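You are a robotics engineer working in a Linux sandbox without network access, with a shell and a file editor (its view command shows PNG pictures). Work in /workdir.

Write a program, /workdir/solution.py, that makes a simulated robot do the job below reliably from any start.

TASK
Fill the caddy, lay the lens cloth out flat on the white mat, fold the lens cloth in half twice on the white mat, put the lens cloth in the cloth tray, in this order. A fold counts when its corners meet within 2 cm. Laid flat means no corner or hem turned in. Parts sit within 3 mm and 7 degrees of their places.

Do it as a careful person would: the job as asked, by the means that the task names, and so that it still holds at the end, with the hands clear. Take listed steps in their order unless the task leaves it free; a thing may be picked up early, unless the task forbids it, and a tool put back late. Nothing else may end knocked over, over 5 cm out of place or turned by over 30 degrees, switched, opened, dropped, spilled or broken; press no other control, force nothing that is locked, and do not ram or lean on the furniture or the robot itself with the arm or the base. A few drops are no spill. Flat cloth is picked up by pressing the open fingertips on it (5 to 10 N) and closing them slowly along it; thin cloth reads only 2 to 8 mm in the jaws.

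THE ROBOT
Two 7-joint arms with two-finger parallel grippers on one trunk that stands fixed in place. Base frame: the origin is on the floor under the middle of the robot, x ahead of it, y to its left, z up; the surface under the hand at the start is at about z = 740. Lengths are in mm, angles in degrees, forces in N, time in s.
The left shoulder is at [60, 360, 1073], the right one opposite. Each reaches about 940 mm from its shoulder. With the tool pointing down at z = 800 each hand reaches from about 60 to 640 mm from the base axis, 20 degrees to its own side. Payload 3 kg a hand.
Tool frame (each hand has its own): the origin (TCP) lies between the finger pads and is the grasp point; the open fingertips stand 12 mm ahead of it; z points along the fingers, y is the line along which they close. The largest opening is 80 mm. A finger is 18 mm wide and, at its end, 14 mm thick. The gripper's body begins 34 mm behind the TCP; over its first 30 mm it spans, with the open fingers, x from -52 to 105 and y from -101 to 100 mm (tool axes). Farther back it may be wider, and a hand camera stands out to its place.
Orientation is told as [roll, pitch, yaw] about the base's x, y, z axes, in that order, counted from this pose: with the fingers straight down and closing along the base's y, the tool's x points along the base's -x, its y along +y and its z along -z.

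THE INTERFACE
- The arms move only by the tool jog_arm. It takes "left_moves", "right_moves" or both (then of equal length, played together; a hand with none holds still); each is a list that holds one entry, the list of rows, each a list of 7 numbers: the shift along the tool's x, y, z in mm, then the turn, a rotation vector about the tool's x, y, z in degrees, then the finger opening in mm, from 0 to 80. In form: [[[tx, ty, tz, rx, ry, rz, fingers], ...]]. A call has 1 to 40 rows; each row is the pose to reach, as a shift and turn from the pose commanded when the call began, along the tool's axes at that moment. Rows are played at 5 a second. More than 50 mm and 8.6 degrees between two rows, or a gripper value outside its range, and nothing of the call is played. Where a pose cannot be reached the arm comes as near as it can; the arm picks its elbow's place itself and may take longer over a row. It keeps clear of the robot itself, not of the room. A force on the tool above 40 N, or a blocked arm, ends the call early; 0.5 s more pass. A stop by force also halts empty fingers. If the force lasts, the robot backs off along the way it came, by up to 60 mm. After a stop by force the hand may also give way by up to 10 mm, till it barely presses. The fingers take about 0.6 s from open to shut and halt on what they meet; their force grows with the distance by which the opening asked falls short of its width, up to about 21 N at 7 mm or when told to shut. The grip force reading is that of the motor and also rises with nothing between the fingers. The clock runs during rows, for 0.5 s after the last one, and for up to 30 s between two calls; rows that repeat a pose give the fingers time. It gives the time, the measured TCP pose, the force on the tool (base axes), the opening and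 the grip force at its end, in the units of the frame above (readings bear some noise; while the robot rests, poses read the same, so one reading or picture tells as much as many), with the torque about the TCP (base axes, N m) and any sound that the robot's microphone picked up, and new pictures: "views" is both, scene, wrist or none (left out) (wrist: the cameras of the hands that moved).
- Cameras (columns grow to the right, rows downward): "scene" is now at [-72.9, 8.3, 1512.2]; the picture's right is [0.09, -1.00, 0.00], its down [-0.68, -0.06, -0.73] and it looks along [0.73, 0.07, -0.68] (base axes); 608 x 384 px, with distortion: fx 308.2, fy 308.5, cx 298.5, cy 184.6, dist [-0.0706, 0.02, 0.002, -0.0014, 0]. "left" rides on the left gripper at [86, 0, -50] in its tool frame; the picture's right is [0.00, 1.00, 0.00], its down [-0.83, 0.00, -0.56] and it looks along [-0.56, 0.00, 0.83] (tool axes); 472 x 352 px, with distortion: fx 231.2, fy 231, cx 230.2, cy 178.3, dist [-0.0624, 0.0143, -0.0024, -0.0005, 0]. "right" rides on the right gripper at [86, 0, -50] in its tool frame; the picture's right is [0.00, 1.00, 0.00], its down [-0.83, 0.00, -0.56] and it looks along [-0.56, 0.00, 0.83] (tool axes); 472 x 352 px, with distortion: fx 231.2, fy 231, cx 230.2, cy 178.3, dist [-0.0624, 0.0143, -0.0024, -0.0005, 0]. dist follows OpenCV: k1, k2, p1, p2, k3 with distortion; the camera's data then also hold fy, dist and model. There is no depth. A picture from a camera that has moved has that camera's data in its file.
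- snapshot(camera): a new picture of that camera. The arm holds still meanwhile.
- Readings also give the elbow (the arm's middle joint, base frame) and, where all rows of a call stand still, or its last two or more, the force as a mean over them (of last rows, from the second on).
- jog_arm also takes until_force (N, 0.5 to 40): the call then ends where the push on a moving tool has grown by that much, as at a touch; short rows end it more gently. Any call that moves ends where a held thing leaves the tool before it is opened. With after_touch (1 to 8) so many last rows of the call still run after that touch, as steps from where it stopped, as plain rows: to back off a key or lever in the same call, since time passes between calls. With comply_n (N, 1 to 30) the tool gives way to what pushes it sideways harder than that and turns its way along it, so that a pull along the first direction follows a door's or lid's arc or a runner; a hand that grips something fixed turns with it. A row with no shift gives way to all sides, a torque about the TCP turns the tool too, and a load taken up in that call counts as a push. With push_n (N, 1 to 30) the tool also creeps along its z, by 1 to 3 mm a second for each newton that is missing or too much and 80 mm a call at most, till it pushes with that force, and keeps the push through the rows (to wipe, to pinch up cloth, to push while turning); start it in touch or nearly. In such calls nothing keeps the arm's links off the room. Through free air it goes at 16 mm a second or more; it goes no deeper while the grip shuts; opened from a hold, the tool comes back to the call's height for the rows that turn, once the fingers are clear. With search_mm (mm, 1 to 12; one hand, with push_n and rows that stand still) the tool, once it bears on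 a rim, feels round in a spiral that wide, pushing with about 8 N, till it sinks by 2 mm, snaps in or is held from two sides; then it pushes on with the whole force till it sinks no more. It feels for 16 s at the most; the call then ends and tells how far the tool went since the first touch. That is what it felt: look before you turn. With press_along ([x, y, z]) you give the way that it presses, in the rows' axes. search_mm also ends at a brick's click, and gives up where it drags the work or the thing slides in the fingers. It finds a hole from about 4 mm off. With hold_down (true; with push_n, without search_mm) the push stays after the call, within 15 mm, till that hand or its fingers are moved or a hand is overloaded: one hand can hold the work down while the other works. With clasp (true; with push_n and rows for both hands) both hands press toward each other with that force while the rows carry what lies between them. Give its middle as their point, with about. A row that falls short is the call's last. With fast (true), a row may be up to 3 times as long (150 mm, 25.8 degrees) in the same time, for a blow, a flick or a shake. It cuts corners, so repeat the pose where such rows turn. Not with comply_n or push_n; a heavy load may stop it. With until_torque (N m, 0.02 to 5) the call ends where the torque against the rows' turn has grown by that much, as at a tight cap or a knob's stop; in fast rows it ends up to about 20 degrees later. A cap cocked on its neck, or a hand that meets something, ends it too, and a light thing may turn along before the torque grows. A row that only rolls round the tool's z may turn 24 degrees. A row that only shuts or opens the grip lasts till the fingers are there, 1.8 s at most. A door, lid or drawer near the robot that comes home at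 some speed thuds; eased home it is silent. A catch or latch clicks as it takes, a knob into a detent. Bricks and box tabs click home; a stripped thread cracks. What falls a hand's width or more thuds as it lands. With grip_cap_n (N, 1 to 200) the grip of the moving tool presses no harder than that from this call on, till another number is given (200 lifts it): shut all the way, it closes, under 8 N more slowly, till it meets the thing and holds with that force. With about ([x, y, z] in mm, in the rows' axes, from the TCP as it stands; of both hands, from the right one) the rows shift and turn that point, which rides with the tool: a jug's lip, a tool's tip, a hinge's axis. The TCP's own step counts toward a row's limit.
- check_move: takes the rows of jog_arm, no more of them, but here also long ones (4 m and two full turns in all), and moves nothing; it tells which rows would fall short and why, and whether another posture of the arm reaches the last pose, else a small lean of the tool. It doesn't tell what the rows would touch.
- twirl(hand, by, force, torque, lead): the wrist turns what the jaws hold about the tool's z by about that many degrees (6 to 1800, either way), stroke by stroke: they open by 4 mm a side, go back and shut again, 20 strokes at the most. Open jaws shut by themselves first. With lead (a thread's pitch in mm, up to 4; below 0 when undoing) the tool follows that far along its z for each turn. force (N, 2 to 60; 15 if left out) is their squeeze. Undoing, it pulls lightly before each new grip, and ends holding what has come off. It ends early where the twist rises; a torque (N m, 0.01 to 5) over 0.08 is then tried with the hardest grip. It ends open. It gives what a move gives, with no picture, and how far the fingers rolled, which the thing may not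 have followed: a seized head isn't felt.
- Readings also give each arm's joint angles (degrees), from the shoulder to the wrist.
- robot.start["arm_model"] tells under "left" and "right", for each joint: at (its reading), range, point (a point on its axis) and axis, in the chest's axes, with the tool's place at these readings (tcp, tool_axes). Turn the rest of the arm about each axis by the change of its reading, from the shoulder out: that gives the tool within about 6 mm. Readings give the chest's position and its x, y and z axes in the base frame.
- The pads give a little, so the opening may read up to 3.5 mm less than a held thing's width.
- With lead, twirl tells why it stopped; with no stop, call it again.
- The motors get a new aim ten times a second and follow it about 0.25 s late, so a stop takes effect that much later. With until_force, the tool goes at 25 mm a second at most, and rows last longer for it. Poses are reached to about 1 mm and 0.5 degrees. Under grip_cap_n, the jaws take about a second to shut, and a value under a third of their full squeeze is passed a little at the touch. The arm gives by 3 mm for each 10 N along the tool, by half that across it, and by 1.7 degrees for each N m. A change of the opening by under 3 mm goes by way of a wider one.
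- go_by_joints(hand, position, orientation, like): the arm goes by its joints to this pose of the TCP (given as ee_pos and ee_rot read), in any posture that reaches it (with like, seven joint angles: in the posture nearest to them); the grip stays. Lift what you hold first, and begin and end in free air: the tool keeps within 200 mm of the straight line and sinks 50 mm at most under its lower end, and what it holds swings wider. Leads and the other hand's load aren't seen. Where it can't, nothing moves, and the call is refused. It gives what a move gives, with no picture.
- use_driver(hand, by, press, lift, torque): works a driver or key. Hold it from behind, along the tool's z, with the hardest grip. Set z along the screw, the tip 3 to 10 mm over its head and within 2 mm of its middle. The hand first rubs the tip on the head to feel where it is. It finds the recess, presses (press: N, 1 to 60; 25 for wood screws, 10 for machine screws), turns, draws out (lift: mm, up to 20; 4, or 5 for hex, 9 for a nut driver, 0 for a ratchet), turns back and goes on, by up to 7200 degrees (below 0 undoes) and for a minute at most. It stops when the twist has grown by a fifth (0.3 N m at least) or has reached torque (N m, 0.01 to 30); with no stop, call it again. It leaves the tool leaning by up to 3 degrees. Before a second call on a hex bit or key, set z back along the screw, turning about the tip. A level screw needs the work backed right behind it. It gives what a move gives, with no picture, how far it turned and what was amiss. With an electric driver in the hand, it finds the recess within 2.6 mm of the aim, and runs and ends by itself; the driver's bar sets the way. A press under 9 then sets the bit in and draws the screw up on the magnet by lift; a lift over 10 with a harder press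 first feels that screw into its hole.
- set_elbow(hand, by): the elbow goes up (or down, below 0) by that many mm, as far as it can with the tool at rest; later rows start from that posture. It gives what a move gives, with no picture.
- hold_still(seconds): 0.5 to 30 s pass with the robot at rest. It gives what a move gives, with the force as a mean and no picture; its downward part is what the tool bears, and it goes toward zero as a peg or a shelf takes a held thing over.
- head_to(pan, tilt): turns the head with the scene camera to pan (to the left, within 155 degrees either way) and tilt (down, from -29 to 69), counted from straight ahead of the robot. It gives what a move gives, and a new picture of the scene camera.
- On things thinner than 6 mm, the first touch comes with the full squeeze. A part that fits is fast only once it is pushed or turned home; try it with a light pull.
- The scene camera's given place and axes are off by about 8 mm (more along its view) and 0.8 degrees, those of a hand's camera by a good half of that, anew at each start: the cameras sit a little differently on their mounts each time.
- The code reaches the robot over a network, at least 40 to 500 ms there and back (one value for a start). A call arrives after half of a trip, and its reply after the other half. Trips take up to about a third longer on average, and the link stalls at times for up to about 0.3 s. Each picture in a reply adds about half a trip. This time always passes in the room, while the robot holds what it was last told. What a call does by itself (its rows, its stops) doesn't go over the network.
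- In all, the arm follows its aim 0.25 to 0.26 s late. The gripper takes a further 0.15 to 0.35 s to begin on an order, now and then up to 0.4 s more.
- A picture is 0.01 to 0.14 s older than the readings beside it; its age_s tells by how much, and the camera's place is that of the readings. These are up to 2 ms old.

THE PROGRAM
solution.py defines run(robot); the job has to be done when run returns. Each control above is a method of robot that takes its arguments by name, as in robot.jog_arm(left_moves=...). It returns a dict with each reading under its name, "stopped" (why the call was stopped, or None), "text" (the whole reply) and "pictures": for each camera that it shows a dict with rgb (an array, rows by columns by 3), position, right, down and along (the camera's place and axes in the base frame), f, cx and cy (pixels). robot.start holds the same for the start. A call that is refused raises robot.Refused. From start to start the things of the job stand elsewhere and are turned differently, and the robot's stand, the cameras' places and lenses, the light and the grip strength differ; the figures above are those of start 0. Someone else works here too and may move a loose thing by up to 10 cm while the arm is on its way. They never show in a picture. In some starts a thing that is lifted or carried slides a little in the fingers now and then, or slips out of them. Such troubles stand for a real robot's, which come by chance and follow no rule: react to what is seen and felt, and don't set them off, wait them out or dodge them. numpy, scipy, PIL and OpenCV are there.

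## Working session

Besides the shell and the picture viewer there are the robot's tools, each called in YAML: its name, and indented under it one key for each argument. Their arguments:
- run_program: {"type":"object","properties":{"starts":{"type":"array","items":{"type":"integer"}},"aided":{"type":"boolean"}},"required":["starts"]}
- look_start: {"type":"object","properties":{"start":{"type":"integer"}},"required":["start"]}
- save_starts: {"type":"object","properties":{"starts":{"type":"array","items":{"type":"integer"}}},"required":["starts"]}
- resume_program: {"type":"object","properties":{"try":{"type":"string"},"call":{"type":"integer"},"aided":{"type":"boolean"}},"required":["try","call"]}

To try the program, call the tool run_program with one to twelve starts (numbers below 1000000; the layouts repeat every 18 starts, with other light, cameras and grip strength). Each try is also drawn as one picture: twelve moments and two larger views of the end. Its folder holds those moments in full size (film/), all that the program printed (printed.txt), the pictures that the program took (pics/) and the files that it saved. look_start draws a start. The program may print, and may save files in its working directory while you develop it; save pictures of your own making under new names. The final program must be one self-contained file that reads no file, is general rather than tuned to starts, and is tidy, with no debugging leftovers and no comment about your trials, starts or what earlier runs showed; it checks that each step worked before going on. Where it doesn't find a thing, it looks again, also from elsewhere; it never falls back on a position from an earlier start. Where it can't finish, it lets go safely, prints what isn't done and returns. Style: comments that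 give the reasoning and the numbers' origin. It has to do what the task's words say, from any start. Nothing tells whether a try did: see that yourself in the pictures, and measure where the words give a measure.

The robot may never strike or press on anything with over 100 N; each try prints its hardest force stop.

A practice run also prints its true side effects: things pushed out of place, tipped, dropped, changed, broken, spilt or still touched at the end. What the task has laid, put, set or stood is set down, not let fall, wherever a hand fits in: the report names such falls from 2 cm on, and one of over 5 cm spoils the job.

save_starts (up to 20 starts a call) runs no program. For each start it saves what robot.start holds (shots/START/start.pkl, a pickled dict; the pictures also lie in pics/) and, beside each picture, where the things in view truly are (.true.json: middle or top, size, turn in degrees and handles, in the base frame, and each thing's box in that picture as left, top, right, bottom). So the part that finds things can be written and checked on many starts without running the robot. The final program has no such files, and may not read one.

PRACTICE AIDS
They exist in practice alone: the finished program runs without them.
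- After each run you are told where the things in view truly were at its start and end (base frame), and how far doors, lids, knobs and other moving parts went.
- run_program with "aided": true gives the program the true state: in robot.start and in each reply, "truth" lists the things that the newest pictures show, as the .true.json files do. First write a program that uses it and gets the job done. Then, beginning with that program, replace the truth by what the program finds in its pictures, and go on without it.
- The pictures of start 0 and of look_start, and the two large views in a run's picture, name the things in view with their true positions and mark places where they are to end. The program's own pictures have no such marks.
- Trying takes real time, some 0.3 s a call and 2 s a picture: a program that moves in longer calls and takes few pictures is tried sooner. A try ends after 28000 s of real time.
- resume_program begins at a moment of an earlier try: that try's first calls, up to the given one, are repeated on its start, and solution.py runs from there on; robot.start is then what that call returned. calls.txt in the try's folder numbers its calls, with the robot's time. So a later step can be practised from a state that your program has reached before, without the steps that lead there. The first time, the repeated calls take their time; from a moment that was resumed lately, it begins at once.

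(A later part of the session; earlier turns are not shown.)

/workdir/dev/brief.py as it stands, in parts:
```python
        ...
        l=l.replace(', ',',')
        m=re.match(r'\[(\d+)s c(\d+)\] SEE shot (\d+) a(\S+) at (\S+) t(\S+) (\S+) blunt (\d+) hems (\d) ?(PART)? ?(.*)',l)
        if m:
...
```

run_program:
  starts: [37,38,39,40,41,42,43,44,45,47,49,50]
  aided: true

```text
start 37: the program ran to its end; ended at 758 s after 295 calls; force stops 0; side effects: none; picture: runs/094_start37/film.png
truly, at the start (base frame, mm): air blower middle [585.0, 291.0, 794.0], turned -29.0 degrees; fluid bottle middle [756.0, 276.0, 782.0], turned 165.0 degrees; swab tube middle [618.0, 166.0, 780.0], turned 29.0 degrees; dust brush middle [587.0, 12.0, 773.0], turned -112.0 degrees; tissue pack middle [678.0, 201.0, 770.0], turned -48.0 degrees; lens cloth middle [607.0, -513.0, 756.0], its own corners [[699.0, -506.0, 741.0], [651.0, -594.0, 741.0], [576.0, -590.0, 741.0], [525.0, -395.0, 738.0]], 33% lying open; white mat top [740.0, -200.0, 742.0], turned -90.0 degrees; clean tray top [943.0, -471.0, 744.0], turned -73.0 degrees; caddy middle [810.0, 115.0, 752.0], turned -90.0 degrees
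truly, at the end (base frame, mm): air blower middle [810.0, 207.0, 802.0], turned -28.0 degrees; fluid bottle middle [810.0, 152.0, 790.0], turned -75.0 degrees; swab tube middle [810.0, 105.0, 788.0], turned 29.0 degrees; dust brush middle [809.0, 62.0, 781.0], turned -111.0 degrees; tissue pack middle [810.0, 19.0, 778.0], turned 1.0 degrees; lens cloth middle [947.0, -453.0, 747.0], its own corners [[878.0, -395.0, 745.0], [872.0, -396.0, 745.0], [869.0, -404.0, 746.0], [875.0, -404.0, 747.0]], 27% lying open; white mat top [740.0, -200.0, 742.0], turned -90.0 degrees; clean tray top [945.0, -470.0, 744.0], turned -74.0 degrees

start 38: the program ran to its end; ended at 630 s after 283 calls; force stops 0; side effects: none; picture: runs/094_start38/film.png
truly, at the start (base frame, mm): air blower middle [714.0, 406.0, 794.0], turned 121.0 degrees; fluid bottle middle [716.0, 522.0, 782.0], turned -25.0 degrees; swab tube middle [568.0, 359.0, 780.0], turned -107.0 degrees; dust brush middle [699.0, 295.0, 773.0], turned 11.0 degrees; tissue pack middle [689.0, 217.0, 772.0], turned 107.0 degrees; lens cloth middle [609.0, -196.0, 764.0], its own corners [[689.0, -186.0, 741.0], [662.0, -259.0, 741.0], [588.0, -286.0, 749.0], [614.0, -101.0, 741.0]], 22% lying open; white mat top [740.0, 100.0, 742.0], turned -90.0 degrees; clean tray top [918.0, -220.0, 744.0], turned -67.0 degrees; caddy middle [810.0, 415.0, 752.0], turned -90.0 degrees; cloth tray middle [918.0, -220.0, 750.0], turned -67.0 degrees
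truly, at the end (base frame, mm): air blower middle [808.0, 506.0, 802.0], turned 121.0 degrees; fluid bottle middle [809.0, 452.0, 790.0], turned 20.0 degrees; swab tube middle [808.0, 406.0, 788.0], turned -107.0 degrees; dust brush middle [809.0, 363.0, 781.0], turned 11.0 degrees; tissue pack middle [808.0, 320.0, 778.0], turned -179.0 degrees; lens cloth middle [932.0, -224.0, 755.0], its own corners [[836.0, -190.0, 745.0], [854.0, -220.0, 745.0], [852.0, -201.0, 745.0], [845.0, -200.0, 746.0]], 25% lying open; white mat top [740.0, 100.0, 742.0], turned -90.0 degrees; clean tray top [918.0, -220.0, 744.0], turned -67.0 degrees

start 39: the program ran to its end; ended at 1162 s after 498 calls; force stops 0; side effects: none; picture: runs/094_start39/film.png
truly, at the start (base frame, mm): air blower middle [641.0, 382.0, 795.0], turned -2.0 degrees; fluid bottle middle [738.0, 602.0, 782.0], turned -110.0 degrees; swab tube middle [682.0, 479.0, 780.0], turned 5.0 degrees; dust brush middle [744.0, 401.0, 773.0], turned -40.0 degrees; tissue pack middle [574.0, 432.0, 770.0], turned 60.0 degrees; lens cloth middle [578.0, -101.0, 754.0], its own corners [[684.0, -131.0, 741.0], [614.0, -177.0, 740.0], [546.0, -177.0, 741.0], [555.0, -40.0, 761.0]], 33% lying open; white mat top [740.0, 200.0, 742.0], turned -90.0 degrees; clean tray top [893.0, -94.0, 744.0], turned -97.0 degrees
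truly, at the end (base frame, mm): air blower middle [810.0, 607.0, 802.0], turned 1.0 degrees; swab tube middle [810.0, 506.0, 788.0], turned 5.0 degrees; dust brush middle [810.0, 463.0, 781.0], turned -40.0 degrees; tissue pack middle [809.0, 421.0, 778.0], turned 0.0 degrees; lens cloth middle [716.0, 186.0, 745.0], its own corners [[583.0, 318.0, 743.0], [821.0, 307.0, 743.0], [849.0, 53.0, 750.0], [608.0, 47.0, 743.0]], 91% lying open; white mat top [740.0, 200.0, 742.0], turned -90.0 degrees; clean tray top [893.0, -94.0, 744.0], turned -97.0 degrees; caddy middle [810.0, 516.0, 752.0], turned -90.0 degrees; cloth tray middle [893.0, -94.0, 750.0], turned -97.0 degrees; leaflet middle [1033.0, 364.0, 873.0], turned -73.0 degrees
TROUBLE dev time cap

start 40: the program ran to its end; ended at 781 s after 365 calls; force stops 0; side effects: none; picture: runs/094_start40/film.png
truly, at the start (base frame, mm): air blower middle [726.0, 606.0, 794.0], turned 10.0 degrees; fluid bottle middle [673.0, 489.0, 782.0], turned 8.0 degrees; swab tube middle [738.0, 482.0, 780.0], turned -142.0 degrees; dust brush middle [682.0, 441.0, 773.0], turned -136.0 degrees; tissue pack middle [636.0, 619.0, 770.0], turned -57.0 degrees; lens cloth middle [563.0, -119.0, 739.0], its own corners [[664.0, -95.0, 741.0], [641.0, -195.0, 741.0], [516.0, -175.0, 660.0], [532.0, -23.0, 674.0]], 26% lying open; white mat top [740.0, 200.0, 742.0], turned -90.0 degrees; clean tray top [899.0, -131.0, 744.0], turned -110.0 degrees
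truly, at the end (base frame, mm): air blower middle [810.0, 607.0, 802.0], turned 9.0 degrees; fluid bottle middle [809.0, 553.0, 790.0], turned 52.0 degrees; swab tube middle [809.0, 506.0, 788.0], turned -143.0 degrees; dust brush middle [809.0, 463.0, 781.0], turned -136.0 degrees; tissue pack middle [808.0, 420.0, 778.0], turned 0.0 degrees; lens cloth middle [894.0, -115.0, 750.0], its own corners [[843.0, -32.0, 745.0], [853.0, -32.0, 745.0], [847.0, -48.0, 753.0], [846.0, -46.0, 747.0]], 26% lying open; white mat top [740.0, 200.0, 742.0], turned -90.0 degrees; clean tray top [896.0, -131.0, 744.0], turned -110.0 degrees

start 41: the program ran to its end; ended at 672 s after 286 calls; force stops 0; side effects: none; picture: runs/094_start41/film.png
truly, at the start (base frame, mm): air blower middle [642.0, 668.0, 794.0], turned 35.0 degrees; fluid bottle middle [718.0, 495.0, 782.0], turned -126.0 degrees; swab tube middle [817.0, 311.0, 782.0], turned 170.0 degrees; dust brush middle [635.0, 468.0, 773.0], turned 99.0 degrees; tissue pack middle [720.0, 579.0, 770.0], turned 85.0 degrees; lens cloth middle [632.0, -142.0, 761.0], its own corners [[696.0, -126.0, 741.0], [677.0, -214.0, 749.0], [604.0, -226.0, 750.0], [635.0, -77.0, 741.0]], 21% lying open; white mat top [740.0, 200.0, 742.0], turned -90.0 degrees; clean tray top [903.0, -111.0, 744.0], turned -86.0 degrees; caddy middle [810.0, 515.0, 752.0], turned -90.0 degrees
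truly, at the end (base frame, mm): air blower middle [809.0, 608.0, 802.0], turned 34.0 degrees; fluid bottle middle [809.0, 553.0, 790.0], turned -141.0 degrees; swab tube middle [808.0, 506.0, 788.0], turned 170.0 degrees; dust brush middle [808.0, 464.0, 781.0], turned 99.0 degrees; tissue pack middle [808.0, 420.0, 778.0], turned 180.0 degrees; lens cloth middle [905.0, -122.0, 751.0], its own corners [[833.0, -67.0, 745.0], [830.0, -68.0, 746.0], [828.0, -73.0, 746.0], [834.0, -73.0, 747.0]], 26% lying open; white mat top [740.0, 200.0, 742.0], turned -90.0 degrees; clean tray top [905.0, -111.0, 744.0], turned -86.0 degrees

start 42: the program ran to its end; ended at 865 s after 390 calls; force stops 0; side effects: none; picture: runs/094_start42/film.png
truly, at the start (base frame, mm): air blower middle [689.0, 542.0, 794.0], turned -101.0 degrees; fluid bottle middle [663.0, 451.0, 782.0], turned 97.0 degrees; swab tube middle [717.0, 263.0, 782.0], turned 116.0 degrees; dust brush middle [761.0, 340.0, 775.0], turned 160.0 degrees; tissue pack middle [575.0, 649.0, 770.0], turned -100.0 degrees; lens cloth middle [599.0, -106.0, 760.0], its own corners [[663.0, -75.0, 741.0], [662.0, -163.0, 752.0], [612.0, -182.0, 741.0], [598.0, -16.0, 741.0]], 21% lying open; white mat top [740.0, 200.0, 742.0], turned -90.0 degrees; clean tray top [896.0, -119.0, 744.0], turned -105.0 degrees
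truly, at the end (base frame, mm): air blower middle [810.0, 608.0, 802.0], turned -101.0 degrees; fluid bottle middle [810.0, 554.0, 790.0], turned 112.0 degrees; swab tube middle [811.0, 506.0, 788.0], turned 116.0 degrees; dust brush middle [811.0, 463.0, 781.0], turned 162.0 degrees; tissue pack middle [811.0, 420.0, 778.0], turned -179.0 degrees; lens cloth middle [714.0, 170.0, 762.0], its own corners [[765.0, 186.0, 743.0], [680.0, 158.0, 745.0], [794.0, 215.0, 743.0], [836.0, 167.0, 745.0]], 30% lying open; white mat top [740.0, 200.0, 742.0], turned -90.0 degrees; clean tray top [896.0, -119.0, 744.0], turned -105.0 degrees; cloth tray middle [896.0, -119.0, 750.0], turned -105.0 degrees; caddy middle [810.0, 515.0, 752.0], turned -90.0 degrees
TROUBLE the cloth would not lie as it should

start 43: the program ran to its end; ended at 609 s after 278 calls; force stops 0; side effects: none; picture: runs/094_start43/film.png
truly, at the start (base frame, mm): air blower middle [581.0, 415.0, 794.0], turned -4.0 degrees; fluid bottle middle [667.0, 441.0, 782.0], turned 36.0 degrees; swab tube middle [772.0, 247.0, 782.0], turned 84.0 degrees; dust brush middle [671.0, 552.0, 773.0], turned -68.0 degrees; tissue pack middle [634.0, 610.0, 770.0], turned -86.0 degrees; lens cloth middle [599.0, -154.0, 755.0], its own corners [[704.0, -166.0, 741.0], [636.0, -226.0, 741.0], [554.0, -212.0, 741.0], [534.0, -21.0, 741.0]], 37% lying open; white mat top [740.0, 200.0, 742.0], turned -90.0 degrees; clean tray top [863.0, -103.0, 744.0], turned -81.0 degrees; caddy middle [810.0, 515.0, 752.0], turned -90.0 degrees
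truly, at the end (base frame, mm): air blower middle [808.0, 607.0, 802.0], turned -4.0 degrees; fluid bottle middle [808.0, 554.0, 790.0], turned 36.0 degrees; swab tube middle [808.0, 506.0, 788.0], turned 84.0 degrees; dust brush middle [808.0, 463.0, 781.0], turned -67.0 degrees; tissue pack middle [808.0, 421.0, 778.0], turned 0.0 degrees; lens cloth middle [863.0, -116.0, 749.0], its own corners [[785.0, -68.0, 747.0], [788.0, -67.0, 746.0], [788.0, -74.0, 750.0], [782.0, -73.0, 749.0]], 25% lying open; white mat top [740.0, 200.0, 742.0], turned -90.0 degrees; clean tray top [864.0, -102.0, 744.0], turned -81.0 degrees

start 44: the program ran to its end; ended at 772 s after 358 calls; force stops 0; side effects: none; picture: runs/094_start44/film.png
truly, at the start (base frame, mm): air blower middle [601.0, 465.0, 794.0], turned 105.0 degrees; fluid bottle middle [686.0, 206.0, 784.0], turned 173.0 degrees; swab tube middle [743.0, 206.0, 782.0], turned -7.0 degrees; dust brush middle [746.0, 309.0, 773.0], turned -22.0 degrees; tissue pack middle [614.0, 349.0, 770.0], turned -118.0 degrees; lens cloth middle [613.0, -206.0, 763.0], its own corners [[687.0, -214.0, 741.0], [629.0, -279.0, 741.0], [556.0, -291.0, 764.0], [655.0, -108.0, 741.0]], 24% lying open; white mat top [740.0, 100.0, 742.0], turned -90.0 degrees; clean tray top [931.0, -208.0, 744.0], turned -86.0 degrees; caddy middle [810.0, 415.0, 752.0], turned -90.0 degrees
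truly, at the end (base frame, mm): air blower middle [809.0, 507.0, 802.0], turned 104.0 degrees; fluid bottle middle [808.0, 452.0, 790.0], turned -143.0 degrees; swab tube middle [808.0, 405.0, 788.0], turned -7.0 degrees; dust brush middle [808.0, 362.0, 781.0], turned -22.0 degrees; tissue pack middle [808.0, 320.0, 778.0], turned -180.0 degrees; lens cloth middle [943.0, -218.0, 754.0], its own corners [[882.0, -161.0, 753.0], [882.0, -153.0, 745.0], [881.0, -151.0, 746.0], [875.0, -157.0, 755.0]], 22% lying open; white mat top [740.0, 100.0, 742.0], turned -90.0 degrees; clean tray top [932.0, -211.0, 744.0], turned -86.0 degrees

start 45: the program ran to its end; ended at 1134 s after 503 calls; force stops 0; side effects: none; picture: runs/094_start45/film.png
truly, at the start (base frame, mm): air blower middle [686.0, 701.0, 794.0], turned -22.0 degrees; fluid bottle middle [611.0, 430.0, 782.0], turned -49.0 degrees; swab tube middle [623.0, 284.0, 782.0], turned 68.0 degrees; dust brush middle [719.0, 583.0, 773.0], turned -35.0 degrees; tissue pack middle [660.0, 514.0, 770.0], turned 3.0 degrees; lens cloth middle [603.0, -108.0, 763.0], its own corners [[679.0, -91.0, 741.0], [643.0, -170.0, 741.0], [564.0, -191.0, 792.0], [600.0, 3.0, 741.0]], 21% lying open; white mat top [740.0, 200.0, 742.0], turned -90.0 degrees; clean tray top [885.0, -116.0, 744.0], turned -92.0 degrees; cloth tray middle [885.0, -116.0, 750.0], turned -92.0 degrees
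truly, at the end (base frame, mm): air blower middle [809.0, 606.0, 802.0], turned -22.0 degrees; fluid bottle middle [810.0, 552.0, 790.0], turned 10.0 degrees; swab tube middle [809.0, 505.0, 788.0], turned 68.0 degrees; dust brush middle [810.0, 462.0, 781.0], turned 14.0 degrees; tissue pack middle [809.0, 420.0, 778.0], turned 0.0 degrees; lens cloth middle [719.0, 183.0, 745.0], its own corners [[599.0, 45.0, 743.0], [841.0, 46.0, 743.0], [849.0, 320.0, 749.0], [607.0, 316.0, 747.0]], 89% lying open; white mat top [740.0, 200.0, 742.0], turned -90.0 degrees; clean tray top [886.0, -114.0, 744.0], turned -92.0 degrees; cloth tray middle [886.0, -114.0, 750.0], turned -92.0 degrees
TROUBLE dev time cap

start 47: the program ran to its end; ended at 1168 s after 521 calls; force stops 0; side effects: none; picture: runs/094_start47/film.png
truly, at the start (base frame, mm): air blower middle [642.0, 416.0, 794.0], turned 53.0 degrees; fluid bottle middle [591.0, 342.0, 782.0], turned 121.0 degrees; swab tube middle [702.0, 335.0, 780.0], turned 30.0 degrees; dust brush middle [684.0, 212.0, 775.0], turned 6.0 degrees; tissue pack middle [630.0, 522.0, 770.0], turned -159.0 degrees; lens cloth middle [574.0, -183.0, 750.0], its own corners [[676.0, -210.0, 741.0], [626.0, -267.0, 745.0], [528.0, -226.0, 691.0], [565.0, -137.0, 743.0]], 32% lying open; white mat top [740.0, 100.0, 742.0], turned -90.0 degrees; clean tray top [909.0, -223.0, 744.0], turned -103.0 degrees; cloth tray middle [909.0, -223.0, 750.0], turned -103.0 degrees
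truly, at the end (base frame, mm): air blower middle [810.0, 507.0, 802.0], turned 52.0 degrees; fluid bottle middle [809.0, 452.0, 790.0], turned 121.0 degrees; swab tube middle [809.0, 406.0, 788.0], turned 30.0 degrees; dust brush middle [810.0, 362.0, 781.0], turned 5.0 degrees; tissue pack middle [809.0, 320.0, 778.0], turned -180.0 degrees; lens cloth middle [659.0, 84.0, 744.0], its own corners [[724.0, -56.0, 747.0], [720.0, -47.0, 746.0], [725.0, 218.0, 748.0], [726.0, 219.0, 743.0]], 53% lying open; white mat top [740.0, 100.0, 742.0], turned -90.0 degrees; clean tray top [910.0, -221.0, 744.0], turned -103.0 degrees; cloth tray middle [910.0, -221.0, 750.0], turned -103.0 degrees
TROUBLE dev time cap

start 49: the program ran to its end; ended at 1050 s after 469 calls; force stops 0; side effects: none; picture: runs/094_start49/film.png
truly, at the start (base frame, mm): air blower middle [583.0, 677.0, 794.0], turned -127.0 degrees; fluid bottle middle [741.0, 503.0, 782.0], turned -174.0 degrees; swab tube middle [674.0, 491.0, 780.0], turned -142.0 degrees; dust brush middle [605.0, 539.0, 773.0], turned -141.0 degrees; tissue pack middle [674.0, 548.0, 770.0], turned -6.0 degrees; lens cloth middle [558.0, -72.0, 748.0], its own corners [[652.0, -91.0, 741.0], [598.0, -146.0, 740.0], [528.0, -136.0, 692.0], [517.0, 63.0, 727.0]], 30% lying open; white mat top [740.0, 250.0, 742.0], turned -90.0 degrees; clean tray top [836.0, -68.0, 744.0], turned -88.0 degrees; caddy middle [810.0, 565.0, 752.0], turned -90.0 degrees
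truly, at the end (base frame, mm): air blower middle [809.0, 657.0, 802.0], turned -128.0 degrees; fluid bottle middle [808.0, 602.0, 790.0], turned 32.0 degrees; swab tube middle [808.0, 555.0, 788.0], turned -143.0 degrees; dust brush middle [808.0, 512.0, 781.0], turned -124.0 degrees; tissue pack middle [808.0, 470.0, 778.0], turned 1.0 degrees; lens cloth middle [622.0, 136.0, 749.0], its own corners [[603.0, 330.0, 743.0], [754.0, 119.0, 743.0], [584.0, -42.0, 741.0], [614.0, 206.0, 753.0]], 50% lying open; white mat top [740.0, 250.0, 742.0], turned -90.0 degrees; clean tray top [836.0, -68.0, 744.0], turned -88.0 degrees; cloth tray middle [836.0, -68.0, 750.0], turned -88.0 degrees; caddy middle [808.0, 564.0, 752.0], turned -90.0 degrees; leaflet middle [1084.0, 438.0, 873.0], turned -93.0 degrees
TROUBLE dev time cap

start 50: the program ran to its end; ended at 1064 s after 494 calls; force stops 0; side effects: none; picture: runs/094_start50/film.png
truly, at the start (base frame, mm): air blower middle [608.0, 350.0, 796.0], turned -59.0 degrees; fluid bottle middle [608.0, 483.0, 782.0], turned -17.0 degrees; swab tube middle [623.0, 623.0, 780.0], turned 135.0 degrees; dust brush middle [702.0, 423.0, 773.0], turned -38.0 degrees; tissue pack middle [728.0, 514.0, 770.0], turned 2.0 degrees; lens cloth middle [612.0, -78.0, 759.0], its own corners [[701.0, -104.0, 741.0], [644.0, -161.0, 741.0], [555.0, -154.0, 741.0], [650.0, -49.0, 771.0]], 26% lying open; white mat top [740.0, 200.0, 742.0], turned -90.0 degrees; clean tray top [925.0, -114.0, 744.0], turned -64.0 degrees; cloth tray middle [925.0, -114.0, 750.0], turned -64.0 degrees
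truly, at the end (base frame, mm): air blower middle [809.0, 607.0, 802.0], turned -59.0 degrees; fluid bottle middle [810.0, 553.0, 790.0], turned -2.0 degrees; swab tube middle [810.0, 506.0, 788.0], turned 136.0 degrees; dust brush middle [810.0, 463.0, 781.0], turned -37.0 degrees; tissue pack middle [810.0, 420.0, 778.0], turned 1.0 degrees; lens cloth middle [729.0, 173.0, 764.0], its own corners [[793.0, 129.0, 748.0], [717.0, 180.0, 796.0], [786.0, 202.0, 744.0], [752.0, 161.0, 743.0]], 17% lying open; white mat top [740.0, 200.0, 742.0], turned -90.0 degrees; clean tray top [925.0, -114.0, 744.0], turned -64.0 degrees; leaflet middle [1053.0, 260.0, 873.0], turned -93.0 degrees; caddy middle [810.0, 515.0, 752.0], turned -90.0 degrees; cloth tray middle [925.0, -114.0, 750.0], turned -64.0 degrees
TROUBLE dev time cap
```

```bash
cd /workdir; for f in runs/094_*; do echo "== $f"; grep -E 'filled|TOP|AB|VARI|TROUB|DONE|real|> fold|!!' $f/log.txt | cut -c1-170 | sed 's/corner \[.*ground//'; done
```

```text
== runs/094_start37
filled c86 188s real 247
[375s c151] !! jog_arm stopped: stopped in row 20 (left hand): the held thing left the tool; the commanded pose is now the measured one
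  > fold_first c177
VARIANT [11, 18]
  > fold_second c189
AB pinched c220 x [727, 736, 729, 717] y [-335, -335, -92, -94] z [3, 3, 1, 2] max 243 l w7.4 r w2.4
TOP shot 57 c231  742.0 i3 x [4, 6, 0, -3] y [-9, -1, 4, 0] z [1, 1, 1, 3] max 14
AB smoothed c232 x [737, 739, 734, 731] y [-107, -99, -93, -97] z [1, 1, 1, 3] max 14
TOP shot 63 c257  744.0 i3 x [5, 3, -6, -8] y [-4, 1, 6, 0] z [1, 1, 2, 3] max 15
TOP shot 64 c265  744.0 i3 x [9, 7, -2, -3] y [-3, 2, 6, 1] z [1, 1, 2, 3] max 14
TOP shot 65 c273  744.0 i3 x [14, 12, 3, 1] y [-3, 1, 6, 0] z [1, 1, 2, 3] max 14
AB smoothed c280 x [673, 669, 661, 665] y [-410, -407, -410, -414] z [3, 3, 4, 5] max 12
DONE c294 753s
real 1459
== runs/094_start38
filled c88 154s real 205
[240s c126] !! jog_arm stopped: stopped in row 14 (left hand): the held thing left the tool; the commanded pose is now the measured one
[318s c153] !! jog_arm stopped: stopped in row 16 (left hand): the held thing left the tool; the commanded pose is now the measured one
  > fold_first c179
VARIANT [16, 11]
  > fold_second c191
AB pinched c213 x [736, 732, 727, 724] y [197, -34, -29, 194] z [1, 1, 2, 2] max 231 l w2.6 r w8.2
TOP shot 56 c225  742.0 i3 x [4, -27, -28, 3] y [2, 0, -12, -14] z [1, 1, 1, 2] max 35
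TOP shot 57 c233  742.0 i3 x [1, -30, -28, -9] y [5, 2, -12, -5] z [1, 1, 1, 3] max 34
TOP shot 58 c241  742.0 i3 x [0, -31, -28, -14] y [5, 2, -12, -1] z [1, 1, 1, 3] max 33
AB smoothed c242 x [719, 689, 693, 706] y [212, 206, 192, 204] z [1, 1, 1, 3] max 33
TOP shot 64 c267  744.0 i3 x [2, -32, -14, -10] y [2, 0, -6, -1] z [1, 1, 1, 2] max 34
AB smoothed c268 x [643, 627, 642, 639] y [-127, -157, -145, -139] z [3, 3, 3, 4] max 34
DONE c282 625s
real 1207
== runs/094_start39
filled c87 151s real 200
[304s c153] !! jog_arm stopped: stopped in row 11 (left hand): the held thing left the tool; the commanded pose is now the measured one
[306s c154] !! jog_arm stopped: stopped in row 3 (left hand): the held thing left the tool; the commanded pose is now the measured one
[308s c155] !! jog_arm stopped: stopped in row 3 (right hand): the held thing left the tool; the commanded pose is now the measured one
[310s c156] !! jog_arm stopped: stopped in row 3 (left hand): the held thing left the tool; the commanded pose is now the measured one
  > fold_first c291
VARIANT [16, 11]
  > fold_second c303
TROUBLE dev time cap
real 2751
== runs/094_start40
filled c90 157s real 203
[277s c141] !! jog_arm stopped: stopped in row 8 (right hand): the held thing left the tool; the commanded pose is now the measured one
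[279s c142] !! jog_arm stopped: stopped in row 4 (left hand): the held thing left the tool; the commanded pose is now the measured one
[282s c143] !! jog_arm stopped: stopped in row 4 (left hand): the held thing left the tool; the commanded pose is now the measured one
[284s c144] !! jog_arm stopped: stopped in row 4 (left hand): the held thing left the tool; the commanded pose is now the measured one
[410s c196] !! jog_arm stopped: stopped in row 20 (left hand): the held thing left the tool; the commanded pose is now the measured one
  > fold_first c234
VARIANT [16, 11]
  > fold_second c246
AB pinched c276 x [722, 720, 704, 714] y [62, 78, 299, 294] z [1, 11, 4, 1] max 238 l w2.0 r w2.4
TOP shot 68 c287  742.0 i2 x [4, 0, -12, -6] y [3, -7, -25, -11] z [2, 1, 7, 3] max 33
TOP shot 69 c295  742.0 i2 x [5, 0, -4, -5] y [3, -7, -12, -7] z [2, 1, 7, 3] max 19
TOP shot 70 c303  742.0 i2 x [5, 0, -3, -4] y [3, -7, -9, -6] z [2, 1, 7, 3] max 15
AB smoothed c304 x [717, 713, 710, 709] y [311, 301, 299, 302] z [2, 1, 7, 3] max 15
TOP shot 76 c328  744.0 i2 x [3, 5, -13, -11] y [3, -7, -2, -1] z [1, 1, 9, 3] max 20
TOP shot 77 c336  744.0 i2 x [13, 15, -2, -1] y [3, -8, -2, -1] z [1, 1, 8, 3] max 19
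TOP shot 78 c344  744.0 i2 x [21, 22, 6, 6] y [3, -8, -3, -1] z [1, 1, 8, 3] max 18
AB smoothed c351 x [636, 646, 636, 635] y [1, -1, -15, -13] z [3, 3, 11, 5] max 19
DONE c364 776s
real 1628
== runs/094_start41
filled c86 169s real 211
[216s c103] !! jog_arm stopped: stopped in row 6 (right hand): the held thing left the tool; the commanded pose is now the measured one
[327s c150] !! jog_arm stopped: stopped in row 20 (left hand): the held thing left the tool; the commanded pose is now the measured one
  > fold_first c188
VARIANT [11, 18]
  > fold_second c200
AB pinched c227 x [723, 736, 729, 716] y [63, 68, 307, 307] z [1, 1, 1, 2] max 244 l w3.1 r w5.8
TOP shot 60 c238  742.0 i3 x [-2, 6, 0, -7] y [-6, 1, 5, 2] z [1, 2, 1, 3] max 13
TOP shot 61 c246  742.0 i3 x [-2, 6, 1, 0] y [-6, 0, 5, -1] z [1, 1, 2, 3] max 11
AB smoothed c247 x [725, 733, 728, 727] y [295, 301, 306, 300] z [1, 1, 2, 3] max 11
TOP shot 67 c271  744.0 i3 x [3, 2, -2, -3] y [-1, 2, 6, -1] z [1, 2, 2, 4] max 8
AB smoothed c272 x [631, 628, 623, 628] y [-35, -34, -36, -40] z [3, 4, 4, 6] max 8
DONE c285 666s
real 1340
== runs/094_start42
[136s c64] !! jog_arm stopped: stopped in row 7 (left hand): the held thing left the tool; the commanded pose is now the measured one
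filled c106 223s real 275
  > fold_first c204
[556s c220] !! jog_arm stopped: stopped in row 20 (right hand): the held thing left the tool; the commanded pose is now the measured one
[636s c247] !! jog_arm stopped: stopped in row 9 (right hand): the arm was blocked; the commanded pose is now the measured one
TROUBLE the cloth would not lie as it should
real 1435
== runs/094_start43
filled c84 155s real 204
[308s c154] !! jog_arm stopped: stopped in row 14 (left hand): the held thing left the tool; the commanded pose is now the measured one
  > fold_first c192
VARIANT [11, 18]
  > fold_second c204
AB pinched c227 x [731, 716, 718, 730] y [65, 69, 304, 302] z [1, 2, 3, 5] max 239 l w2.4 r w5.8
TOP shot 61 c238  742.0 i2 x [-1, -6, -1, 0] y [-6, -11, -1, 2] z [2, 1, 6, 5] max 15
AB smoothed c239 x [716, 711, 715, 716] y [296, 290, 301, 304] z [2, 1, 6, 5] max 15
TOP shot 67 c263  744.0 i2 x [4, 3, -3, -1] y [1, -2, 0, 6] z [3, 2, 6, 5] max 9
AB smoothed c264 x [623, 625, 621, 617] y [-34, -36, -41, -36] z [5, 4, 8, 7] max 9
DONE c277 604s
real 1239
== runs/094_start44
filled c84 141s real 200
[411s c207] !! jog_arm stopped: stopped in row 12 (left hand): the held thing left the tool; the commanded pose is now the measured one
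  > fold_first c260
VARIANT [11, 18]
  > fold_second c272
AB pinched c306 x [712, 712, 729, 726] y [198, -37, -37, 200] z [5, 2, 5, 11] max 238 l w3.2 r w1.8
TOP shot 78 c317  742.0 i3 x [-13, -9, -2, -5] y [-3, -2, -3, 0] z [10, 1, 1, 14] max 14
AB smoothed c318 x [706, 710, 717, 714] y [198, 199, 198, 201] z [10, 1, 1, 14] max 14
TOP shot 84 c343  744.0 i3 x [-4, 4, 7, 1] y [-3, -2, -2, 3] z [9, 1, 2, 11] max 12
AB smoothed c344 x [651, 655, 656, 648] y [-145, -138, -136, -138] z [11, 3, 4, 13] max 12
DONE c357 768s
real 1768
== runs/094_start45
[67s c34] !! jog_arm stopped: stopped in row 7 (left hand): the held thing left the tool; the commanded pose is now the measured one
[169s c89] !! jog_arm stopped: stopped in row 6 (left hand): the held thing left the tool; the commanded pose is now the measured one
filled c114 212s real 269
[320s c163] !! jog_arm stopped: stopped in row 13 (left hand): the held thing left the tool; the commanded pose is now the measured one
[363s c177] !! jog_arm stopped: stopped in row 14 (left hand): the held thing left the tool; the commanded pose is now the measured one
[404s c191] !! jog_arm stopped: stopped in row 18 (left hand): the held thing left the tool; the commanded pose is now the measured one
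  > fold_first c216
VARIANT [16, 11]
  > fold_second c228
AB pinched c259 x [718, 729, 734, 722] y [58, 60, 300, 292] z [2, 1, 1, 2] max 243 l w2.3 r w1.7
TOP shot 71 c270  742.0 i3 x [-27, -20, 3, -8] y [-9, -3, 3, 0] z [1, 1, 1, 2] max 32
TOP shot 72 c278  742.0 i3 x [-27, -22, 0, -12] y [-9, -3, 2, -1] z [1, 1, 1, 3] max 29
AB smoothed c279 x [696, 701, 723, 711] y [298, 304, 309, 306] z [1, 1, 1, 3] max 29
TOP shot 78 c297  742.0 i3 x [-24, -19, 3, -9] y [-8, -2, 3, 0] z [1, 1, 1, 3] max 29
AB smoothed c298 x [696, 701, 723, 711] y [298, 304, 309, 306] z [1, 1, 1, 3] max 29
TOP shot 83 c306  742.0 i3 x [-24, -19, 3, -9] y [-8, -2, 2, 0] z [1, 1, 1, 3] max 29
AB smoothed c307 x [696, 701, 723, 711] y [298, 304, 309, 306] z [1, 1, 1, 3] max 29
TROUBLE dev time cap
real 2757
== runs/094_start47
filled c84 144s real 208
[296s c148] !! jog_arm stopped: stopped in row 13 (left hand): the held thing left the tool; the commanded pose is now the measured one
  > fold_first c174
[373s c178] !! jog_arm stopped: stopped in row 20 (left hand): the held thing left the tool; the commanded pose is now the measured one
VARIANT [11, 18]
  > fold_second c187
AB pinched c210 x [730, 729, 709, 731] y [-49, 196, 203, -30] z [1, 2, 4, 1] max 253 l w1.7 r w1.6
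[614s c281] !! jog_arm stopped: stopped in row 14 (right hand): the held thing left the tool; the commanded pose is now the measured one
[616s c282] !! jog_arm stopped: stopped in row 4 (left hand): the held thing left the tool; the commanded pose is now the measured one
  > fold_first c307
VARIANT [11, 18]
  > fold_second c319
AB pinched c345 x [724, 748, 746, 712] y [-46, 181, 185, -26] z [1, 1, 1, 2] max 232 l w2.5 r w1.9
TOP shot 76 c356  742.0 i0 x [-6, 18, 15, -17] y [14, -19, -18, -25] z [3, 1, 2, 1] max 41
TOP shot 77 c364  742.0 i0 x [-2, 22, 26, -17] y [8, -30, -46, -26] z [4, 1, 1, 2] max 61
TOP shot 78 c372  742.0 i0 x [2, 31, 36, -16] y [2, -56, -78, -26] z [5, 1, 1, 3] max 87
AB smoothed c379 x [730, 759, 761, 702] y [188, 101, 79, 178] z [10, 1, 1, 7] max 115
[989s c443] !! jog_arm stopped: stopped in row 20 (left hand): the held thing left the tool; the commanded pose is now the measured one
  > fold_first c482
VARIANT [11, 18]
  > fold_second c494
TROUBLE dev time cap
real 2742
== runs/094_start49
[145s c77] !! jog_arm stopped: stopped in row 7 (left hand): the held thing left the tool; the commanded pose is now the measured one
filled c105 193s real 244
[499s c240] !! jog_arm stopped: stopped in row 14 (left hand): the held thing left the tool; the commanded pose is now the measured one
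  > fold_first c265
[947s c422] !! jog_arm stopped: stopped in row 25 (right hand): the held thing left the tool; the commanded pose is now the measured one
TROUBLE dev time cap
real 2731
== runs/094_start50
filled c86 148s real 204
  > fold_first c173
VARIANT [16, 11]
  > fold_second c185
AB pinched c212 x [717, 749, 743, 697] y [54, 286, 286, 59] z [1, 1, 2, 2] max 234 l w2.2 r w2.1
[592s c271] !! jog_arm stopped: stopped in row 17 (right hand): the held thing left the tool; the commanded pose is now the measured one
  > fold_first c309
VARIANT [16, 11]
  > fold_second c321
AB pinched c354 x [715, 731, 727, 690] y [54, 289, 282, 71] z [3, 1, 2, 2] max 236 l w1.9 r w3.0
TROUBLE dev time cap
real 2777
```

```bash
cd /workdir; cat dev/brief.py; for s in 39 42 45; do echo == $s; sed -n '/^filled/,$p' runs/094_start$s/log.txt | grep -E 'SEE|  > |MISH|edges|AB p|TROUB' | grep -v 'take_lowest\|take_hem' | sed 's/ *> \([a-z_]*\) c[0-9]*/ >\1/; s/SEE shot /#/; s/sides.*top/top/; s/ open.*//; s/, /,/g' | tr '\n' ' ' | sed 's/\[\([0-9]*s c\)/\n[\1/g' | cut -c1-330; echo; done
```

```text
import sys,re
for run in sys.argv[1:]:
    print('==',run); t=open(f'/workdir/runs/{run}/log.txt').read()
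    if '\nfilled' in t: t=t[t.index('\nfilled'):]
    line=''
    for l in t.split('\n'):
        l=l.replace(', ',',')
        m=re.match(r'\[(\d+)s c(\d+)\] SEE shot (\d+) a(\S+) at (\S+) t(\S+) (\S+) blunt (\d+) hems (\d) ?(PART)? ?(.*)',l)
        if m:
            if line: print(line)
            tr=re.search(r'sides (\S+) max (\d+) top (\d+)',m[11])
            line=f"c{m[2]} #{m[3]} a{m[4][1:4]} {m[5]} t{m[6]} {m[7]} b{m[8]} h{m[9]}{' PART' if m[10] else ''} "+(f"s{tr[1]} z{int(tr[3])-742}"+(f" MAX{tr[2]}" if int(tr[2])<60 else '') if tr else '')
        elif l.startswith('  > '): line+=' >'+{'gather':'G','hold_diagonal':'D','hold_neighbours':'N','take_hem':'H','lay_away':'A','take_corners':'C','lay_toward':'T','take_lowest':'l','slide':'S'}.get(l.split()[1],l.split()[1])
        elif 'stretch(' in l: line+=' '+l.split('-> ')[1].split('.')[0]
        elif 'MISHAP' in l: line+=' !'+re.sub(r'the |is not in |stopped in ','',l.split(': ',1)[1])[:22]
        elif l.startswith(('TROUBLE','DONE')): line+=' '+l
    print(line)
== 39

[157s c90] #34 a0.308 at [569,-99] t38 [151,210] blunt 65 hems 0  TRUE [[684,-131],[614,-177],[546,-177],[555,-40]] top 789  >gather  >hold_diagonal  >hold_neighbours  >lay_toward 
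[255s c134] #44 a0.727 at [632,199] t3 [229,291] blunt 46 hems 3  TRUE [[556,47],[576,289],[736,350],[745,79]] top 760  >lay_away 
[293s c149] #45 a0.804 at [736,177] t2 [253,281] blunt 29 hems 3  TRUE [[614,36],[614,297],[797,317],[833,51]] top 764 
[322s c160] #46 a0.764 at [728,174] t4 [233,281] blunt 26 hems 3  TRUE [[619,34],[616,299],[797,317],[832,50]] top 763  >gather  >hold_diagonal  >hold_neighbours  >lay_toward 
[424s c204] #56 a0.422 at [589,246] t37 [337,158] blunt 122 hems 0  TRUE [[734,340],[509,285],[482,69],[543,309]] top 762  >gather  >hold_diagonal  >hold_neighbours  >lay_toward 
[524s c248] #66 a0.706 at [613,204] t10 [240,283] blunt 68 hems 3  TRUE [[706,364],[578,285],[540,49],[742,91]] top 763  >lay_away 
[560s c262] #67 a0.787 at [735,183] t-2 [242,292] blunt 26 hems 3  TRUE [[810,321],[630,323],[613,60],[825,53]] top 790  >lay_toward 
[596s c274] #68 a0.735 at [637,183] t-6 [225,277] blunt 13 hems 3  TRUE [[758,311],[568,316],[529,64],[726,37]] top 763  >slide 
[622s c283] #69 a0.940 at [789,181] t1 [282,276] blunt 15 hems 3  TRUE [[921,321],[649,309],[650,49],[921,45]] top 754  >slide 
[640s c291] #70 a0.956 at [739,178] t-1 [283,279] blunt 16 hems 3  TRUE [[878,314],[603,319],[595,42],[870,42]] top 750  >fold_first 
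[672s c303] #71 a0.475 at [655,176] t-0 [139,286] blunt 23 hems 3  TRUE [[723,318],[726,306],[700,32],[716,46]] top 758  >fold_second edges [[2.5,3.0],[2.5,3.0]] edges [[0.0,-1.5],[0.0,-1.5]] edges [[-4.0,-2.5],[-23.5,-23.5]]   MISHAP c327 in fold_second: the cloth is not in the fingers [1.9,0.1] 
[734s c332] #75 a0.423 at [657,173] t-7 [142,259] blunt 17 hems 1  TRUE [[740,283],[742,278],[713,46],[706,56]] top 767  >lay_toward 
[774s c345] #76 a0.617 at [626,178] t0 [190,282] blunt 26 hems 3  TRUE [[605,315],[722,313],[714,43],[613,49]] top 759  >slide 
[800s c354] #77 a0.642 at [828,180] t0 [193,277] blunt 18 hems 3  TRUE [[806,312],[916,319],[919,47],[793,43]] top 760 
[802s c356] #78 a0.643 at [828,179] t0 [194,276] blunt 16 hems 3  TRUE [[806,312],[916,319],[919,47],[793,43]] top 760  >gather  >hold_diagonal  >hold_neighbours   MISHAP c391 in hold_neighbours: the cloth is not in the fingers [0.1,1.9] 
[902s c397] #89 a0.330 at [648,89] t-1 [145,346] blunt 110 hems 0  TRUE [[623,267],[724,92],[620,-74],[582,192]] top 770  >gather  >hold_diagonal  >hold_neighbours  >lay_toward 
[1018s c446] #101 a0.758 at [645,198] t4 [228,283] blunt 19 hems 3  TRUE [[574,326],[747,344],[765,75],[577,56]] top 755  >lay_away 
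[1055s c460] #102 a0.763 at [746,189] t0 [230,292] blunt 26 hems 3  TRUE [[635,320],[802,318],[817,53],[636,51]] top 775  >lay_toward 
[1090s c472] #103 a0.738 at [645,185] t2 [229,286] blunt 40 hems 3  TRUE [[588,318],[721,313],[756,60],[565,44]] top 764  >slide 
[1116s c481] #104 a0.938 at [787,191] t1 [278,275] blunt 22 hems 3  TRUE [[646,324],[899,314],[924,57],[651,54]] top 750  >slide 
[1132s c488] #105 a0.954 at [731,187] t2 [281,279] blunt 34 hems 3  TRUE [[588,322],[848,305],[870,52],[595,44]] top 752 TROUBLE dev time cap 

== 42

[228s c108] #41 a0.186 at [602,-94] t-45 [197,109] blunt 60 hems 0  TRUE [[663,-75],[662,-163],[612,-182],[598,-16]] top 800  >gather  >hold_diagonal  >hold_neighbours  >lay_toward 
[362s c162] #55 a0.693 at [619,195] t-4 [219,298] blunt 49 hems 3  TRUE [[721,65],[535,50],[602,302],[729,336]] top 759  >lay_away 
[404s c176] #56 a0.713 at [735,190] t-5 [220,287] blunt 35 hems 3  TRUE [[819,47],[617,57],[638,318],[813,311]] top 770  >lay_toward 
[447s c188] #57 a0.736 at [641,179] t-5 [224,292] blunt 30 hems 3  TRUE [[738,38],[595,59],[552,322],[760,305]] top 771  >slide 
[476s c197] #58 a0.934 at [787,182] t0 [276,274] blunt 16 hems 3  TRUE [[922,46],[649,50],[651,313],[920,318]] top 750  >slide 
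[494s c204] #59 a0.954 at [736,176] t-2 [276,280] blunt 13 hems 3  TRUE [[868,38],[594,43],[601,321],[876,308]] top 747  >fold_first 
[540s c216] #60 a0.480 at [655,178] t-2 [145,289] blunt 24 hems 3  TRUE [[689,33],[723,50],[723,323],[721,304]] top 759  >lay_toward 
[578s c229] #61 a0.728 at [636,185] t6 [228,284] blunt 34 hems 3  TRUE [[586,38],[759,63],[735,338],[600,309]] top 756  >slide 
[607s c238] #62 a0.716 at [811,181] t0 [228,280] blunt 36 hems 3  TRUE [[746,41],[919,46],[924,322],[786,306]] top 759 
[609s c240] #63 a0.717 at [811,181] t0 [228,280] blunt 32 hems 3  TRUE [[746,41],[919,46],[924,322],[786,306]] top 759 TROUBLE the cloth would not lie as it should 

== 45

[217s c116] #43 a0.218 at [623,-93] t15 [137,198] blunt 70 hems 0  TRUE [[679,-91],[643,-170],[564,-191],[600,3]] top 820  >gather  >hold_diagonal  >hold_neighbours  >lay_toward 
[346s c172] #57 a0.691 at [622,181] t-6 [222,277] blunt 36 hems 3  TRUE [[693,37],[550,50],[574,320],[747,306]] top 756  >lay_away 
[388s c187] #58 a0.773 at [747,181] t1 [234,286] blunt 24 hems 3  TRUE [[817,47],[634,36],[632,308],[791,313]] top 774  >lay_toward 
[426s c200] #59 a0.735 at [644,182] t2 [219,296] blunt 31 hems 3  TRUE [[759,63],[559,44],[586,314],[737,334]] top 774  >slide 
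[453s c209] #60 a0.944 at [789,183] t1 [286,274] blunt 19 hems 3  TRUE [[921,46],[648,47],[650,315],[920,320]] top 749  >slide 
[470s c216] #61 a0.963 at [735,180] t-1 [283,279] blunt 19 hems 3  TRUE [[866,41],[591,44],[596,322],[873,313]] top 751  >fold_first 
[508s c228] #62 a0.471 at [658,179] t-1 [140,283] blunt 15 hems 3  TRUE [[716,38],[722,42],[725,320],[726,310]] top 754  >fold_second edges [[2.0,0.0],[2.0,0.0]] edges [[4.0,3.5],[-0.5,0.0]] edges [[3.5,2.5],[-13.0,-15.0]] edges [[3.5,3.0],[-13.0,-15.0]] edges [[3.5,2.5],[-15.5,-18.0]] AB pinched c259 x [718,729,734,722] y [58,6
[595s c268] #70 a0.231 at [658,240] t0 [134,146] blunt 18 hems 0  TRUE [[696,298],[703,304],[726,310],[715,307]] top 775  >stow  >slide_tray 
[644s c293] #76 a0.225 at [659,240] t1 [129,148] blunt 16 hems 0  TRUE [[696,298],[701,304],[723,309],[711,306]] top 775 
[646s c295] #77 a0.228 at [658,239] t0 [130,148] blunt 18 hems 0  TRUE [[696,298],[701,304],[723,309],[711,306]] top 775  >stow  >slide_tray 
[660s c302] #81 a0.227 at [659,240] t1 [130,148] blunt 16 hems 0  TRUE [[696,298],[701,304],[723,309],[711,306]] top 775 
[662s c304] #82 a0.227 at [659,240] t1 [130,148] blunt 18 hems 0  TRUE [[696,298],[701,304],[723,309],[711,306]] top 775  >stow  >slide_tray 
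[680s c312] #86 a0.225 at [657,239] t0 [128,148] blunt 18 hems 0  TRUE [[696,298],[701,304],[723,309],[711,306]] top 775 
[682s c314] #87 a0.226 at [659,240] t1 [130,148] blunt 18 hems 0  TRUE [[696,298],[701,304],[723,309],[711,306]] top 775  >gather  >hold_diagonal   MISHAP c379 in hold_diagonal: no two opposite corners were found [80.2,1.9] 
[832s c387] #108 a0.169 at [718,224] t25 [179,115] blunt 67 hems 0  TRUE [[727,191],[662,179],[748,252],[714,280]] top 800  >gather  >hold_diagonal  >hold_neighbours  >lay_toward 
[969s c443] #122 a0.716 at [625,196] t3 [240,294] blunt 61 hems 3  TRUE [[534,46],[747,75],[733,344],[592,287]] top 756  >lay_away 
[1008s c456] #123 a0.766 at [737,186] t-2 [235,279] blunt 26 hems 3  TRUE [[615,51],[809,47],[801,315],[631,316]] top 776  >lay_toward 
[1042s c468] #124 a0.720 at [637,180] t-5 [220,282] blunt 18 hems 3  TRUE [[518,49],[730,38],[755,310],[538,318]] top 773  >slide 
[1069s c477] #125 a0.925 at [786,178] t0 [279,276] blunt 20 hems 3  TRUE [[648,39],[921,42],[921,316],[654,305]] top 757  >slide 
[1087s c485] #126 a0.937 at [725,183] t0 [280,280] blunt 18 hems 3  TRUE [[585,43],[861,49],[862,319],[592,319]] top 752  >slide_tray TROUBLE dev time cap 
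```

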